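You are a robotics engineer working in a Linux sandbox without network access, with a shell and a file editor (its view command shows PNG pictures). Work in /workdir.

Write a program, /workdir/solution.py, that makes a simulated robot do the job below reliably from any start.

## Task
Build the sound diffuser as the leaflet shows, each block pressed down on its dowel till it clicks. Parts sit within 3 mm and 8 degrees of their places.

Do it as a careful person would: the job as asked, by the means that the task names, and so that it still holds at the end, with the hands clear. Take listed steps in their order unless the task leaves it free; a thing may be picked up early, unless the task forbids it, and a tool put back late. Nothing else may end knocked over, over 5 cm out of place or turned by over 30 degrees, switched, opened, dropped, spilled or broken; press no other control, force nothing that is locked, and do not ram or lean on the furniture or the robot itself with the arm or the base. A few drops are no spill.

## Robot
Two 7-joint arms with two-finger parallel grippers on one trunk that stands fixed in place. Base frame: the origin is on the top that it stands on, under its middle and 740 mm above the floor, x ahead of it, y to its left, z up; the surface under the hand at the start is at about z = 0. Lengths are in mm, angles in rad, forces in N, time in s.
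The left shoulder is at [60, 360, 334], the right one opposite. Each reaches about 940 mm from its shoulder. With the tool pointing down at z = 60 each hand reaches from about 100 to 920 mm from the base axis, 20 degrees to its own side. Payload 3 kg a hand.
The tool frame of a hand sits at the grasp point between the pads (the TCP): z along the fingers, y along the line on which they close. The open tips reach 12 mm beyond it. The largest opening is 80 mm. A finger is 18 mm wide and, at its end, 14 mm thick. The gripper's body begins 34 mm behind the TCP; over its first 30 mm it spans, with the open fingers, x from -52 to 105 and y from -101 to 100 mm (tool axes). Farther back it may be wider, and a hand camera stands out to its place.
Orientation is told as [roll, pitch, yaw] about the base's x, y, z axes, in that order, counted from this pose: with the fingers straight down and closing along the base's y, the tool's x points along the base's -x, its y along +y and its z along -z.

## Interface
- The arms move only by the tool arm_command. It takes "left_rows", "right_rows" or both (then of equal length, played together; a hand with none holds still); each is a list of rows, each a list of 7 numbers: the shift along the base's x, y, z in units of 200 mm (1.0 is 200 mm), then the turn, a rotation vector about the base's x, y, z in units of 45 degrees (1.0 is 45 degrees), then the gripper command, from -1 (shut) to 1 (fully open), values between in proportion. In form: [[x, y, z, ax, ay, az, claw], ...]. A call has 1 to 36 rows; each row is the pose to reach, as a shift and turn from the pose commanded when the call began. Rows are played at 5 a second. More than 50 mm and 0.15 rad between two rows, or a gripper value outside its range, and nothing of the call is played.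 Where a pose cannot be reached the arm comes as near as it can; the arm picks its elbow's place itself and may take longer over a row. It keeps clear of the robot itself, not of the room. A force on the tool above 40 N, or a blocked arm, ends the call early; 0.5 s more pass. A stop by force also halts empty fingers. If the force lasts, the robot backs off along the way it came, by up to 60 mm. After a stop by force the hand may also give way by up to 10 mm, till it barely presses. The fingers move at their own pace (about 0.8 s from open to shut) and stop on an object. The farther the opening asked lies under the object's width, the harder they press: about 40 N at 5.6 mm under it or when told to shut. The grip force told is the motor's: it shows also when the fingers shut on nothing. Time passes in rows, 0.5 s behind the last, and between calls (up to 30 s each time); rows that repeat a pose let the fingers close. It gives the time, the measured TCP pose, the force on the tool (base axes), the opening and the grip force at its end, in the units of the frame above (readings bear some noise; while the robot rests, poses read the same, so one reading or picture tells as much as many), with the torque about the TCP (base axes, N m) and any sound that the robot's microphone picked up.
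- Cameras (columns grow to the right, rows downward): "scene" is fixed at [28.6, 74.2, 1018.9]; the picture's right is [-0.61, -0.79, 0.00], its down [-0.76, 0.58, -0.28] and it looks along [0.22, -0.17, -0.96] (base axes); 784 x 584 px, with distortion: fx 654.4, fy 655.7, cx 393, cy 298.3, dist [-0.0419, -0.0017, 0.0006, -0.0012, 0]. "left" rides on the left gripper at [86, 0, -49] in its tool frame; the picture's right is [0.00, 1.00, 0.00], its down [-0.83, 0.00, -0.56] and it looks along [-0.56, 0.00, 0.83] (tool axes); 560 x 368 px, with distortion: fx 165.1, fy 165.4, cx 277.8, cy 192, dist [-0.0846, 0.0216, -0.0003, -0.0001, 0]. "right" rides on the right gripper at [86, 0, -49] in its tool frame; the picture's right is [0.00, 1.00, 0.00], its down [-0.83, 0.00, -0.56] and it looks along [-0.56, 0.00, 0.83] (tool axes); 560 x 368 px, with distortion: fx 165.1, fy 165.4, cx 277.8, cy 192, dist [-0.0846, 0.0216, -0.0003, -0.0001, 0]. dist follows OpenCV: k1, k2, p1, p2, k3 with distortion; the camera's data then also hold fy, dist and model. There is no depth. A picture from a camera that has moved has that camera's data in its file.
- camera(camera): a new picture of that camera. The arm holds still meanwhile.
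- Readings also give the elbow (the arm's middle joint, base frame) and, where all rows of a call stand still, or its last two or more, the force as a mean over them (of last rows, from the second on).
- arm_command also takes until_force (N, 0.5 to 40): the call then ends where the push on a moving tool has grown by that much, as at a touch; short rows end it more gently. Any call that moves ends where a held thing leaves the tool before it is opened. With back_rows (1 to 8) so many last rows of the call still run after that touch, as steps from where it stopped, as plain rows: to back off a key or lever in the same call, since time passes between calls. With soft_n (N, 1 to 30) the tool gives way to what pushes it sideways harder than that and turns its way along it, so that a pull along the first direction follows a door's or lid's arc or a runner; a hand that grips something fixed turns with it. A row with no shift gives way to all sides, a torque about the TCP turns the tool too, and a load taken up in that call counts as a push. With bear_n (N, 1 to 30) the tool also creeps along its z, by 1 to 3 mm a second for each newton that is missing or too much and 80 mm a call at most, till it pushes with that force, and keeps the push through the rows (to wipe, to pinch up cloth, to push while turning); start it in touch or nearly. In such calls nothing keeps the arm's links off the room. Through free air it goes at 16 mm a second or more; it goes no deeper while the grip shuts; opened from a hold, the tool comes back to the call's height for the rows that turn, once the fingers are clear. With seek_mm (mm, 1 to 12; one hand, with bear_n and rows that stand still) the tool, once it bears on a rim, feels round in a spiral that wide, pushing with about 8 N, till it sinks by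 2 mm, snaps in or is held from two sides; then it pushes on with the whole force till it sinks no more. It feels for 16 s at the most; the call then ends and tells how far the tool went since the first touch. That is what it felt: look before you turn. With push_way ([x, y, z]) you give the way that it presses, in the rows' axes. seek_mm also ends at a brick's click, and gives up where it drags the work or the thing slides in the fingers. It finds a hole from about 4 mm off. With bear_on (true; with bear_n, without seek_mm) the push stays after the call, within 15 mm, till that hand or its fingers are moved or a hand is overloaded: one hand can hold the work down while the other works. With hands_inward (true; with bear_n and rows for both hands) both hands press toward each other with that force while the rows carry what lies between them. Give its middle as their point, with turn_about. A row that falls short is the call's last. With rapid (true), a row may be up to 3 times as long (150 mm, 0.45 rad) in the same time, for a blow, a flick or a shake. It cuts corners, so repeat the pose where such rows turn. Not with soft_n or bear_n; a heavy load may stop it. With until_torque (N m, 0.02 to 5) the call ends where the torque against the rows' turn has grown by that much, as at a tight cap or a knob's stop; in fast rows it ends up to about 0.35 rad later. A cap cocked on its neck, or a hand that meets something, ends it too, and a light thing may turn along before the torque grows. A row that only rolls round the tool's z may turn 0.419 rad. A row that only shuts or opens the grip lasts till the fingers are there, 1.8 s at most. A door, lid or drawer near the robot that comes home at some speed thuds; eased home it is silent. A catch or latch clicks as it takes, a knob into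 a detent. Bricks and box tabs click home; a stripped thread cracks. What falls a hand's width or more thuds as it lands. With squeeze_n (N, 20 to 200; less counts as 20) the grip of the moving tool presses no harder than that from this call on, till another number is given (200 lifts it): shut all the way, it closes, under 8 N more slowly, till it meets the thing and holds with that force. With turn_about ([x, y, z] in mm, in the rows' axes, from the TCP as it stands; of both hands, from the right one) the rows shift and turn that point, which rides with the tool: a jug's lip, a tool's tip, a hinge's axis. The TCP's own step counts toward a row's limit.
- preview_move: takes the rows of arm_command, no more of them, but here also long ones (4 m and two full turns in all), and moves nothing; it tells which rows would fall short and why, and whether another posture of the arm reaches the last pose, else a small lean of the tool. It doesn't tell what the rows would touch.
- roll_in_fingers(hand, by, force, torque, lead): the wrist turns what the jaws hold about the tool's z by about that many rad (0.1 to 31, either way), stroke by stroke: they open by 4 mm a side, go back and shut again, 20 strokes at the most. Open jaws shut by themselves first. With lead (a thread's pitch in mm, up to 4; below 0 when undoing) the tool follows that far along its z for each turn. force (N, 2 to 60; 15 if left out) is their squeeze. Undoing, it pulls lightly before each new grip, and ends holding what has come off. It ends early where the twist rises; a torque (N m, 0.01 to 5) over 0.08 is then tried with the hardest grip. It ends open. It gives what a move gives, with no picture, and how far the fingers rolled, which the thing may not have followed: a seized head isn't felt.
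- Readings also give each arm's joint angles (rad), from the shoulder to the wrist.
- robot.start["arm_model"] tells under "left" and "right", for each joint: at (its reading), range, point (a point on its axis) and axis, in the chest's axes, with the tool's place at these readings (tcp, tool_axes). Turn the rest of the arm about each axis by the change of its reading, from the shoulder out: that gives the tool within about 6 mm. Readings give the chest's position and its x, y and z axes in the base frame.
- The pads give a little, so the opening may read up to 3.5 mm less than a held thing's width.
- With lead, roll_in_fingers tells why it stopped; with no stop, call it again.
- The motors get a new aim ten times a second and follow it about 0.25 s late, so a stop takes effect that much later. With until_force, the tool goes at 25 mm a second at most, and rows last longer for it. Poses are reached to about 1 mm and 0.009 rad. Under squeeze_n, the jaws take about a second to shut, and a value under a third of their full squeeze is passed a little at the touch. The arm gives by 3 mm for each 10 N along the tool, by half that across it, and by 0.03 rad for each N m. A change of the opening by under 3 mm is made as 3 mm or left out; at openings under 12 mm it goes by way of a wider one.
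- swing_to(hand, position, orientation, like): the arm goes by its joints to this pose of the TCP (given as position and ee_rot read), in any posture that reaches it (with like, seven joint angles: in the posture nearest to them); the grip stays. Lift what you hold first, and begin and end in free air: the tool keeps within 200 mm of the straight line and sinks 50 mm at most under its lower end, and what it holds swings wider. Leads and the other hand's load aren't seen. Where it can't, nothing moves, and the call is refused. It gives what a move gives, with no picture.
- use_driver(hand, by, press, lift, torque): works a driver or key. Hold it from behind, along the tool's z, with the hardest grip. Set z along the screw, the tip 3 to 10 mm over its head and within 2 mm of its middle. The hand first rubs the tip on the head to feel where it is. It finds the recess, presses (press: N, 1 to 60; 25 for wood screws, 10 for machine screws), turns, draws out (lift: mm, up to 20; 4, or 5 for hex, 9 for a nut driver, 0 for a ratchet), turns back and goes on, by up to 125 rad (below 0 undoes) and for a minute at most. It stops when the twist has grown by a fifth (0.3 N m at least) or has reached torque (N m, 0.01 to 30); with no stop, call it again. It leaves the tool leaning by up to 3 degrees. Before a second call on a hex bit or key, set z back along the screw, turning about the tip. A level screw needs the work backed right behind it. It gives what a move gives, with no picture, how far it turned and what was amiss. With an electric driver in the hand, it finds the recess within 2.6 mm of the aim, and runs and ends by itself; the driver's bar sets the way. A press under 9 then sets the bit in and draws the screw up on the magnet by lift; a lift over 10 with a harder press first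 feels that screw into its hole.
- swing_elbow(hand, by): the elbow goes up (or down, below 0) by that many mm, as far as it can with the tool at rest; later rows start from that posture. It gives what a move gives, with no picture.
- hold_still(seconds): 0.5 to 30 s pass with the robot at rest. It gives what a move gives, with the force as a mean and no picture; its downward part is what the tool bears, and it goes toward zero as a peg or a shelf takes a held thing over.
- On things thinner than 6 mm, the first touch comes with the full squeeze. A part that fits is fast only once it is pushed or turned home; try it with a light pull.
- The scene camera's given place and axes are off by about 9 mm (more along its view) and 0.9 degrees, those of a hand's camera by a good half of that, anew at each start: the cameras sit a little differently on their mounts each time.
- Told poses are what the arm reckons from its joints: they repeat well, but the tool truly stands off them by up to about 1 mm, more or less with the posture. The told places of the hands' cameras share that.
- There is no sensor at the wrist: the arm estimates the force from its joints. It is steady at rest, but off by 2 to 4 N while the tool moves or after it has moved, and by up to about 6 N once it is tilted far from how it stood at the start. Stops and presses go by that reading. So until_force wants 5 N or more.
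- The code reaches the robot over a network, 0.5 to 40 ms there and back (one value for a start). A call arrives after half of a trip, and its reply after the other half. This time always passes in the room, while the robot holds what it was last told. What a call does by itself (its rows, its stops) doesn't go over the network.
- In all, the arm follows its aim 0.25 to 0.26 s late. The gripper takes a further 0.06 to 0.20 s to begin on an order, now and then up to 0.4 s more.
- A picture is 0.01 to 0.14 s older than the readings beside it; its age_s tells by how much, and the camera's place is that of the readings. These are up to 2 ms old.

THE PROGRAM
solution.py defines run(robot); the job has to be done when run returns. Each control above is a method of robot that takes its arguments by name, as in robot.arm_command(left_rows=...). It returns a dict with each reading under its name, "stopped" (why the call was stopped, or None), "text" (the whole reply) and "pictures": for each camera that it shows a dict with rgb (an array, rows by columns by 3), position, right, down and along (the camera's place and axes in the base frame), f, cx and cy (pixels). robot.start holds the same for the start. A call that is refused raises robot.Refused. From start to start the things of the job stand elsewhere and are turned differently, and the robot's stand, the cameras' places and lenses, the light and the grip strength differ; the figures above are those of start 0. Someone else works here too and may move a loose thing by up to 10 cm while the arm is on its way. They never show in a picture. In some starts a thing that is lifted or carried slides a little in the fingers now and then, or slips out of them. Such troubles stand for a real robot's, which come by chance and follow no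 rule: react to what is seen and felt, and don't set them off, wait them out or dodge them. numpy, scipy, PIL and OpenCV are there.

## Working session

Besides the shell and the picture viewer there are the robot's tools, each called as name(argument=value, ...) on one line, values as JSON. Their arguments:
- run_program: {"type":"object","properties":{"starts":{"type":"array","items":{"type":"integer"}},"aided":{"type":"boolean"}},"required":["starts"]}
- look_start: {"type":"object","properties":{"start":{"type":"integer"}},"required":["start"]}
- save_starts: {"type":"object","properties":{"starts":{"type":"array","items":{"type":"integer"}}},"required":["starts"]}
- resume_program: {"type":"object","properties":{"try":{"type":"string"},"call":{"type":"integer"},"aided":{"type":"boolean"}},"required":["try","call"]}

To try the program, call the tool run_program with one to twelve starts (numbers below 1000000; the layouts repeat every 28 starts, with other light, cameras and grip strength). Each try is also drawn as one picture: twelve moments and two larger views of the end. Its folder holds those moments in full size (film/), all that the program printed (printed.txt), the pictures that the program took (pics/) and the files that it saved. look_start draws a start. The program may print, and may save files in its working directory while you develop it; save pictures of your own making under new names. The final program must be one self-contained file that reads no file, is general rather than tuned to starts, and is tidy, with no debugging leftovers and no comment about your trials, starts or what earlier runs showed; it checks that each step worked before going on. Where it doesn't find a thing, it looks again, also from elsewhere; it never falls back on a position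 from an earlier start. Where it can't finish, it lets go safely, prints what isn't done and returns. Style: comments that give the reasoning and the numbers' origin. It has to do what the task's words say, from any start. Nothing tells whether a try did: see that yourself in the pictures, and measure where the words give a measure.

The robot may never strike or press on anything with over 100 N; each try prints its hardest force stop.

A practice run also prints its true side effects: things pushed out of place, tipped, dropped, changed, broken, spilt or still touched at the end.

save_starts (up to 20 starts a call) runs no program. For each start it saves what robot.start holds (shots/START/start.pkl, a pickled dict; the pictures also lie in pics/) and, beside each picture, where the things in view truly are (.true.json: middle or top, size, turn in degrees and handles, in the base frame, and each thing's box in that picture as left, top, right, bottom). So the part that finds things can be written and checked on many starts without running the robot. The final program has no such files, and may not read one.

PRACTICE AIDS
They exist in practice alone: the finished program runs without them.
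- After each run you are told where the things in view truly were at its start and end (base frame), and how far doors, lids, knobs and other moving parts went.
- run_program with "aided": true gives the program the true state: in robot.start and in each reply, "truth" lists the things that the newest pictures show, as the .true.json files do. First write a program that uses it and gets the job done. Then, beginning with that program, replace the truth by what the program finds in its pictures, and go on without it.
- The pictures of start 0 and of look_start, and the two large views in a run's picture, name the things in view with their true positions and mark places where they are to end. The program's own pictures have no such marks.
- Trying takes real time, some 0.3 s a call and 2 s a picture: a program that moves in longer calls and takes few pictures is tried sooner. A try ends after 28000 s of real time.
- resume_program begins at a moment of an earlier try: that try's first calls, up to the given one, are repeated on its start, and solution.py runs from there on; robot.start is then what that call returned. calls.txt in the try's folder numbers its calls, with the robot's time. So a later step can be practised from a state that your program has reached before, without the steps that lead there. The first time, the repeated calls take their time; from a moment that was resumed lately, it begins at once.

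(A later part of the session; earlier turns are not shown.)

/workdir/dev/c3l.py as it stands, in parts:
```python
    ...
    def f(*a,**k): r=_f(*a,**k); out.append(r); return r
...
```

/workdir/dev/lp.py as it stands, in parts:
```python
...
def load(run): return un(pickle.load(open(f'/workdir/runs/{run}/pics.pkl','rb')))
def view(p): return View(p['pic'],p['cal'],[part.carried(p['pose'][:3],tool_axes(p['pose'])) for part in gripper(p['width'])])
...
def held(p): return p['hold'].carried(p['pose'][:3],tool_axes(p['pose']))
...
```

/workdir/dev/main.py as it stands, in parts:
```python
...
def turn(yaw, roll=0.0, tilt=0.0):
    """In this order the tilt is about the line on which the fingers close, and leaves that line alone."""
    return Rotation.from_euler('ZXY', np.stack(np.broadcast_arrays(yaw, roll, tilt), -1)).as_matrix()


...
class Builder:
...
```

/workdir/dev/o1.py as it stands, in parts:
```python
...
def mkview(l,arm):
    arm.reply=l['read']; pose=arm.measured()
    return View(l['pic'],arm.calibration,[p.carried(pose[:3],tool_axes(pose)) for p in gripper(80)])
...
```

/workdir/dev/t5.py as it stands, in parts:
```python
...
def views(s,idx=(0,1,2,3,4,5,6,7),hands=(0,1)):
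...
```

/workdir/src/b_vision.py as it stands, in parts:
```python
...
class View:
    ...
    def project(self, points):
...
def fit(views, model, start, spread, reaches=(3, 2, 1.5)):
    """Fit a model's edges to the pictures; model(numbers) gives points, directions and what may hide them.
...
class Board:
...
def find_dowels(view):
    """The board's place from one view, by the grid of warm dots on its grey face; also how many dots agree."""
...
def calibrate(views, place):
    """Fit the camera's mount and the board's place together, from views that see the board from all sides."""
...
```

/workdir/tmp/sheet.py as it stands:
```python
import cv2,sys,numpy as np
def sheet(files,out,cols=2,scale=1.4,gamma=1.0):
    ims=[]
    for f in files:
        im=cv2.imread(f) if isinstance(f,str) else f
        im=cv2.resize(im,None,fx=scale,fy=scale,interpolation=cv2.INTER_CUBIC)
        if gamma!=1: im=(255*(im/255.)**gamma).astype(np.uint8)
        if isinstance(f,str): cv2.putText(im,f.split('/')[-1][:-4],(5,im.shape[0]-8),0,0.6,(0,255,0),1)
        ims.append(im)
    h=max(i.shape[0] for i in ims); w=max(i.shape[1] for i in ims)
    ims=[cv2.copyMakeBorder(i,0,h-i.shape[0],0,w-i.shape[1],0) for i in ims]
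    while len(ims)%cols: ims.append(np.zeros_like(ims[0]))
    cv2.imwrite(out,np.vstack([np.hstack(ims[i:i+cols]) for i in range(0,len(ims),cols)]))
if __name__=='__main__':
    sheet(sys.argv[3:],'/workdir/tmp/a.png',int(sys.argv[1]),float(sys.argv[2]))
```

```bash
cd /workdir/dev; cat > c6.py <<'E'
from c3l import *
from sheet import sheet
ims=[]
for s,k in ((11,0),(14,0),(6,1),(22,1)):
    B=Builder(Fake); L=log(s); arm=B.arms[k]; own=[mkview(L[8*k+i],arm) for i in range(1,8)]; views=own[1:]
    count,place=max((find_dowels(v) for v in views[:3]),key=lambda f:f[0]); place=calibrate(views,place); cal=arm.calibration; o=Board(place).model([])
    n=np.r_[place,cal.mount]
    def model(n): cal.mount=n[3:]; return o(n[:3])
    prof=[]
    for rx in np.arange(-30,31,5)*1e-3:
        by=np.array([rx-n[6],0,0]); prof.append(fit(views,model,n+np.r_[0,0,0,np.cross([0,0,250],by),by],[5,5,.03,7,7,7,1e-5,.01,.01],(2,2,1.5))[1])
    print(s,k,n[3:6],n[6:]*1e3,' '.join('%.2f'%a for a in prof)); model(n)
    for v in (views[0],views[5]):
        im=cv2.resize(v.rgb,None,fx=4,fy=4,interpolation=cv2.INTER_CUBIC)[...,::-1].clip(0,255).astype(np.uint8).copy(); P=o(place)[0]; uv=(v.project(P)+.5)*4-.5
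        for u in uv.round().astype(int): cv2.circle(im,tuple(u.tolist()),0,(255,0,255))
        c=uv.mean(0).astype(int); ims.append(im[max(c[1]-400,0):,max(c[0]-450,0):][:800,:900])
sheet([np.pad(i,((0,800-i.shape[0]),(0,900-i.shape[1]),(0,0))) for i in ims[:4]],'/workdir/tmp/a.png',2,1)
E
python c6.py
```

```text
11 0 [ 1.16  4.82 -4.6 ] [15.86 -2.37 -1.94] 0.25 0.27 0.28 0.30 0.31 0.34 0.36 0.40 0.42 0.43 0.43 0.41 0.39
14 0 [ 2.73 -0.4   7.87] [22.21  5.69 -3.44] 0.24 0.24 0.26 0.28 0.30 0.32 0.34 0.37 0.41 0.44 0.46 0.46 0.44
6 1 [-1.89  1.12  1.03] [-17.33   0.96   3.71] 0.42 0.44 0.45 0.45 0.44 0.41 0.39 0.37 0.35 0.32 0.31 0.30 0.29
22 1 [-1.82  4.46 -4.95] [15.78 -0.15 -7.27] 0.26 0.27 0.28 0.30 0.32 0.35 0.39 0.42 0.45 0.46 0.46 0.43 0.40
```

View /workdir/tmp/a.png

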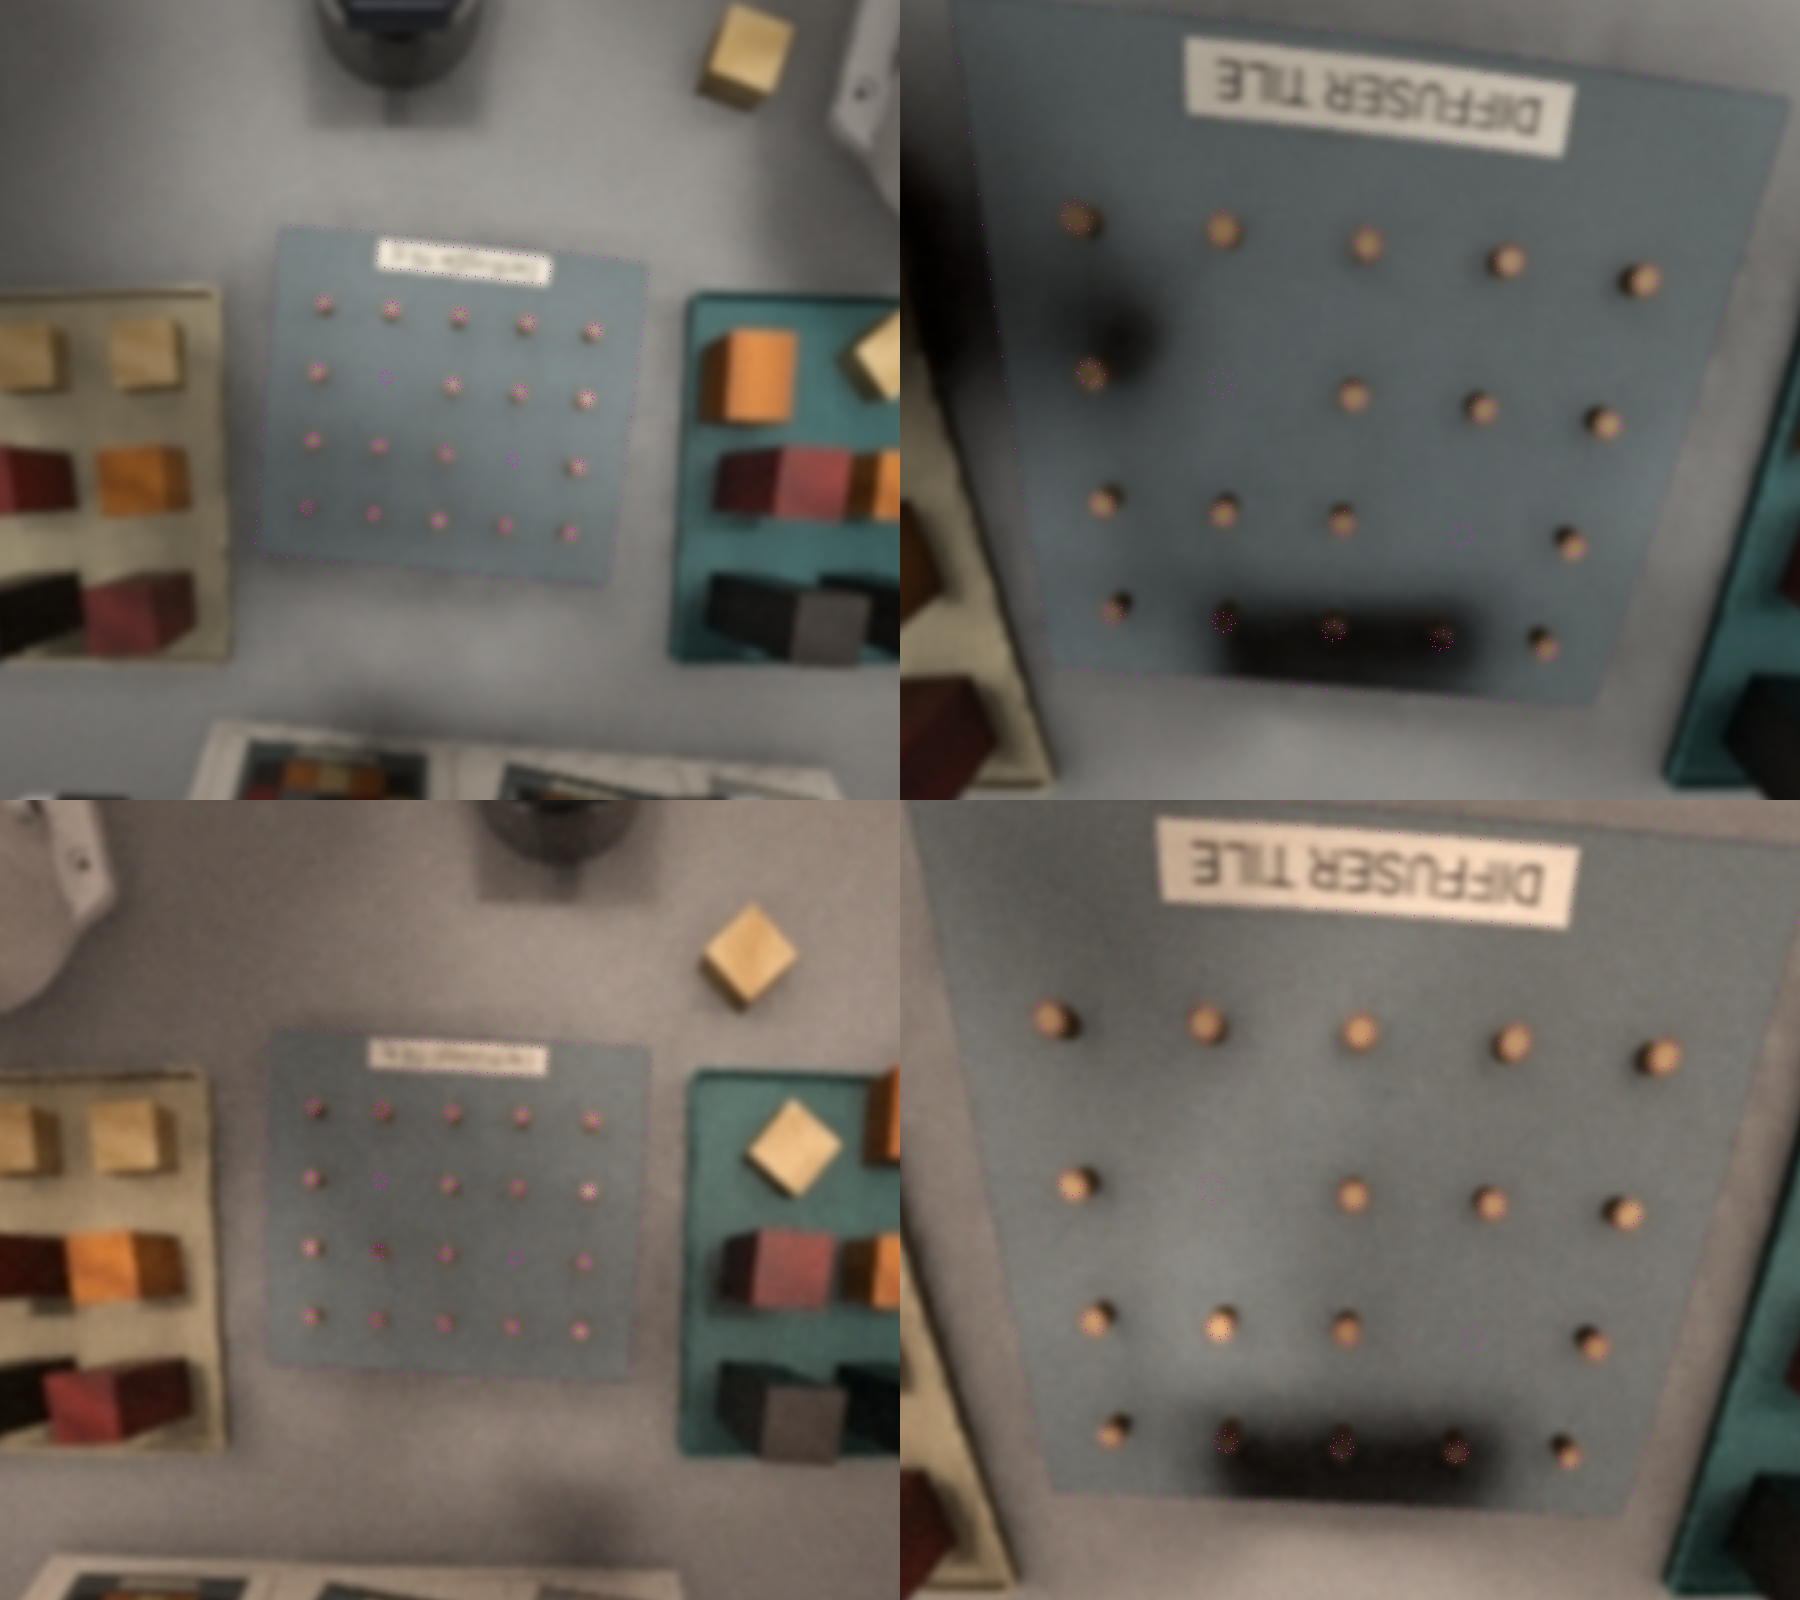

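```bash
cd /workdir/dev; cat > b1.py <<'E'
from lp import *
import copy
out=[]
for r in sys.argv[1:]:
    P=load(r); prev=None
    for i,p in enumerate(P):
        if not(p['by']=='check_hold' and p['up']=='aim' or p['by']=='insert'): continue
        stage='after' if p['by']=='insert' else 'high' if P[i-1]['by']=='pick' else 'low'
        t=[t for t in p['truth'] if 'board' in t['name']]
        if not t: continue
        v=view(p); b=p['board']; oth=p['blocks']+([held(p)] if p['hold'] else []); m=b.model(oth); sp=(2,2,.02,.7,.003,.003)
        tp=np.r_[t[0]['centre'][:2],np.radians(t[0]['yaw']+90)]
        n,a=max((fit([v],m,[*g,0,0,0],sp) for g in (tp,b.place)),key=lambda r:r[1])
        lat=max(fit([v],m,[*(n[:3]+turn(n[2])@[dx*39,dy*39,0]),0,0,0],sp)[1] for dx,dy in((1,0),(-1,0),(0,1),(0,-1)))
        off=[fit([v],m,[*(n[:3]+turn(n[2])@[dx*10,dy*10,0]),0,0,0],sp) for dx,dy in((1,0),(-1,0),(0,1),(0,-1))]
        off=max([o[1] for o in off if np.linalg.norm(o[0][:2]-n[:2])>3] or [0])
        out.append((stage,len(b.seated),a,lat,off,np.linalg.norm(n[:2]-tp[:2])))
for st in('high','low','after'):
    for lo,hi in((0,3),(4,9),(10,18)):
        o=np.array([x[2:] for x in out if x[0]==st and lo<=x[1]<=hi]); print(st,lo,len(o),'right',np.percentile(o[:,0],[0,10,50,100]),'lattice',np.percentile(o[:,1],[50,100]),'off',np.percentile(o[:,2],[50,100]),'err',np.percentile(o[:,3],[50,100]),'ratio',(o[:,1]/o[:,0]).max().round(2))
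E
time python b1.py 018_start2 018_start17 018_start5 016_start0
```

```text
Traceback (most recent call last):
  File "/workdir/dev/b1.py", line 20, in <module>
    o=np.array([x[2:] for x in out if x[0]==st and lo<=x[1]<=hi]); print(st,lo,len(o),'right',np.percentile(o[:,0],[0,10,50,100]),'lattice',np.percentile(o[:,1],[50,100]),'off',np.percentile(o[:,2],[50,100]),'err',np.percentile(o[:,3],[50,100]),'ratio',(o[:,1]/o[:,0]).max().round(2))
                                                                                                            ~^^^^^
IndexError: too many indices for array: array is 1-dimensional, but 2 were indexed

real	0m21.348s
user	0m20.893s
sys	0m0.568s
```

```bash
cd /workdir; wc -l src/*; cat src/a_geometry.py
```

```text
  179 src/a_geometry.py
  470 src/b_vision.py
  131 src/c_arm.py
  242 src/d_plan.py
   69 src/debug.py
  427 src/e_job.py
    6 src/mk.sh
    6 src/sub.py
 1530 total
"""Build the sound diffuser: press every block down on its dowel, as the leaflet shows.

The hand cameras survey the bench, calibrate themselves on the backboard, read the leaflet's plan and
list the blocks. Then the blocks go on in the leaflet's steps, one move at a time. Each move is planned
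anew from the list: straight onto a dowel where a hand can do that, otherwise to a free spot first (to
stand a block up, to take it better, or to get it out of the way). Whatever doesn't go as planned ends
in a new survey and a new plan.

Lengths are in mm and angles in rad, in the base frame. A pose is [x, y, z, yaw, roll, tilt].
"""
import itertools
from dataclasses import dataclass, field

import cv2
import numpy as np
from scipy.spatial.transform import Rotation

# The kit's dimensions. The leaflet's steps go from the lowest kind of block to the tallest, which is
# also the only order that leaves room for the fingers: the blocks stand just 1 mm apart.
HEIGHT = {'pale': 25.0, 'honey': 50.0, 'red': 75.0, 'dark': 100.0}
SIDE = 38.0
PITCH = 39.0
BOARD_SIZE = (195.0, 220.0)
BOARD_TOP = 20.0
DOWEL_TOP = 34.0
DOWEL_RIMS = ((4.0, DOWEL_TOP - 1.2), (2.8, DOWEL_TOP))    # radius and height of the chamfer's two edges
# The board's frame has its origin in the middle and x pointing away from the label, which pushes the
# grid 7 mm off centre. Cells are counted as the leaflet draws them: row by row, from the far left.
CELLS = np.array([[7 + (1.5 - row) * PITCH, (2 - column) * PITCH, 0] for row in range(4) for column in range(5)])

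DOWN = np.diag([-1.0, 1.0, -1.0])       # the tool's axes when all its angles are zero
UP = np.array([0, 0, 1.0, 0, 0, 0])     # one millimetre upward, as a change of pose
PADS = 2.9                              # the pads' middle lies this far beyond the TCP
CAMERA = np.array([86.0, 0, -49.0])     # the hand camera's place in the tool frame
CEILING = BOARD_TOP + HEIGHT['dark'] + 15   # hand and load travel above the tallest block on the board
BENCH = (-40, 560, -560, 590)           # x and y range that is searched: all that the arms can work on


class Trouble(Exception):
    """A step didn't work; the program lets go safely, looks again and plans anew."""


# ---------------------------------------------------------------------------------------- geometry

def wrap(angle, period=2 * np.pi):
    return (angle + period / 2) % period - period / 2


def unit(vector):
    return vector / (np.linalg.norm(vector, axis=-1, keepdims=True) + 1e-12)


def ramp(value, none, full):
    return np.clip((value - none) / (full - none), 0, 1)


def turn(yaw, roll=0.0, tilt=0.0):
    """In this order the tilt is about the line on which the fingers close, and leaves that line alone."""
    return Rotation.from_euler('ZXY', np.stack(np.broadcast_arrays(yaw, roll, tilt), -1)).as_matrix()


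def tool_axes(pose):
    return turn(*pose[..., 3:].T) @ DOWN


def grid(x0, x1, y0, y1, z, step):
    x, y = np.meshgrid(np.arange(x0, x1, step), np.arange(y0, y1, step), indexing='ij')
    return np.stack([x, y, np.full(x.shape, z)], -1).astype(float)


def spaced(waypoints, step, angle):
    """The poses along straight legs through the waypoints, without the first one."""
    poses = []
    for a, b in zip(waypoints, waypoints[1:]):
        count = max(1, np.linalg.norm(b[:3] - a[:3]) / step, np.linalg.norm(b[3:] - a[3:]) / angle)
        poses.extend(np.linspace(a, b, int(np.ceil(count)) + 1)[1:])
    return np.array(poses)


class Box:
    """A cuboid, or a whole array of them; the columns of axes are its directions."""

    def __init__(self, centre, size, axes=np.eye(3)):
        self.centre, self.half, self.axes = np.array(centre, float), np.array(size, float) / 2, np.array(axes, float)

    def carried(self, origin, axes):
        """This box, given in a frame that has that origin and those axes."""
        return Box(origin + axes @ self.centre, 2 * self.half, axes @ self.axes)

    @property
    def bottom(self):
        return self.centre[..., 2] - (np.abs(self.axes[..., 2, :]) * self.half).sum(-1)

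    @property
    def top(self):
        return 2 * self.centre[..., 2] - self.bottom

    def distance(self, points):
        local = ((points - self.centre)[..., None, :] @ self.axes)[..., 0, :]
        return np.linalg.norm(np.maximum(np.abs(local) - self.half, 0), axis=-1)

    def gaps(self, boxes):
        """How far each of an array of boxes is from this one, by the separating axis test."""
        offset, axes = (boxes.centre - self.centre) @ self.axes, self.axes.T @ boxes.axes
        half = np.broadcast_to(boxes.half, offset.shape)
        gap = (np.abs(offset) - self.half - (np.abs(axes) * half[..., None, :]).sum(-1)).max(-1)
        close = gap < 20    # beyond that the box's own three axes tell enough
        own = axes[close].transpose(0, 2, 1)
        ways = unit(np.concatenate([own, np.cross(np.eye(3)[:, None], own[:, None]).reshape(-1, 9, 3)], 1))
        apart = np.abs(ways @ offset[close][..., None]) - np.abs(ways @ axes[close]) @ half[close][..., None]
        apart = np.where(np.abs(ways).max(-1) > 0.5, apart[..., 0] - np.abs(ways) @ self.half, -np.inf)
        gap[close] = np.maximum(gap[close], apart.max(-1))
        return gap

    def gap(self, box):
        return self.gaps(Box([box.centre], 2 * box.half, [box.axes]))[0]

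    def hides(self, eye, points, grow=-0.3):
        """Which points lie behind the box; it is shrunk a little so that its own near edges show."""
        start, ray = (eye - self.centre) @ self.axes, (points - eye) @ self.axes + 1e-9
        a, b = (-self.half - grow - start) / ray, (self.half + grow - start) / ray
        enter, leave = np.minimum(a, b).max(-1), np.maximum(a, b).min(-1)
        return (enter < leave) & (enter < 1) & (leave > 0)

    def edges(self, step=4.0):
        """Points along the edges, and the edges' directions there."""
        points, ways = [], []
        for k in np.flatnonzero(self.half):
            along = np.linspace(-1, 1, max(2, int(2 * self.half[k] / step)) + 2)[1:-1]
            for a, b in itertools.product(*[(1, -1) if self.half[(k + n) % 3] else (0,) for n in (1, 2)]):
                local = np.roll(np.stack(np.broadcast_arrays(along, a, b), 1), k, 1)
                points.append(self.centre + (local * self.half) @ self.axes.T)
                ways.append(np.tile(self.axes[:, k], (len(along), 1)))
        return np.vstack(points), np.vstack(ways)


class Block(Box):
    """Its z axis runs from the end with the hole to the top."""

    def __init__(self, kind, centre, axes, score=0.0, sure=0.0):
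        super().__init__(centre, [SIDE, SIDE, HEIGHT[kind]], axes)
        self.kind = kind
        self.score = score  # how well the pictures bear it out, 0 to 1
        self.sure = sure    # the evidence that the hole is at the end where the axes put it; 1 is one clear look

    def carried(self, origin, axes):
        return Block(self.kind, origin + axes @ self.centre, axes @ self.axes, self.score, self.sure)

    def held_at(self, pose):
        """The block in the frame of a tool at that pose."""
        axes = tool_axes(pose).T
        return self.carried(-axes @ pose[:3], axes)

    def lid(self):
        """The face that is uppermost."""
        k = np.abs(self.axes[2]).argmax()
        centre = self.centre + self.axes[:, k] * np.sign(self.axes[2, k]) * self.half[k]
        return Box(centre, 2 * self.half * (np.arange(3) != k), self.axes)


def gripper(opening):
    """The fingers' tips and roots, and the gripper's body, in the tool frame (the hand's outline)."""
    fingers = [box for side in (1, -1) for box in (Box([0, side * (opening / 2 + 7), 0], [18, 14, 24]),
                                                   Box([0, side * (opening / 2 + 15), -23], [22, 26, 22]))]
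    return fingers + [Box([0, 0, -69], [45, 200, 69])]


# What else rides on the tool: the wide back of the body, the camera's bracket, stick and housing, the wrist.
FITTINGS = [Box([0, 0, -90], [64, 190, 24]), Box([-26, 0, -60], [54, 36, 30]), Box([50, 0, -75], [50, 30, 28]),
            Box([88, 0, -66], [36, 34, 34]), Box([0, 0, -180], [100, 100, 160])]


def placed(parts, poses):
    """The parts of a hand at each of the poses, as one array of boxes (poses by parts)."""
    axes = tool_axes(poses)
    centres = poses[:, None, :3] + np.array([p.centre for p in parts]) @ axes.transpose(0, 2, 1)
    return Box(centres, [2 * p.half for p in parts], axes[:, None] @ np.array([p.axes for p in parts]))
```

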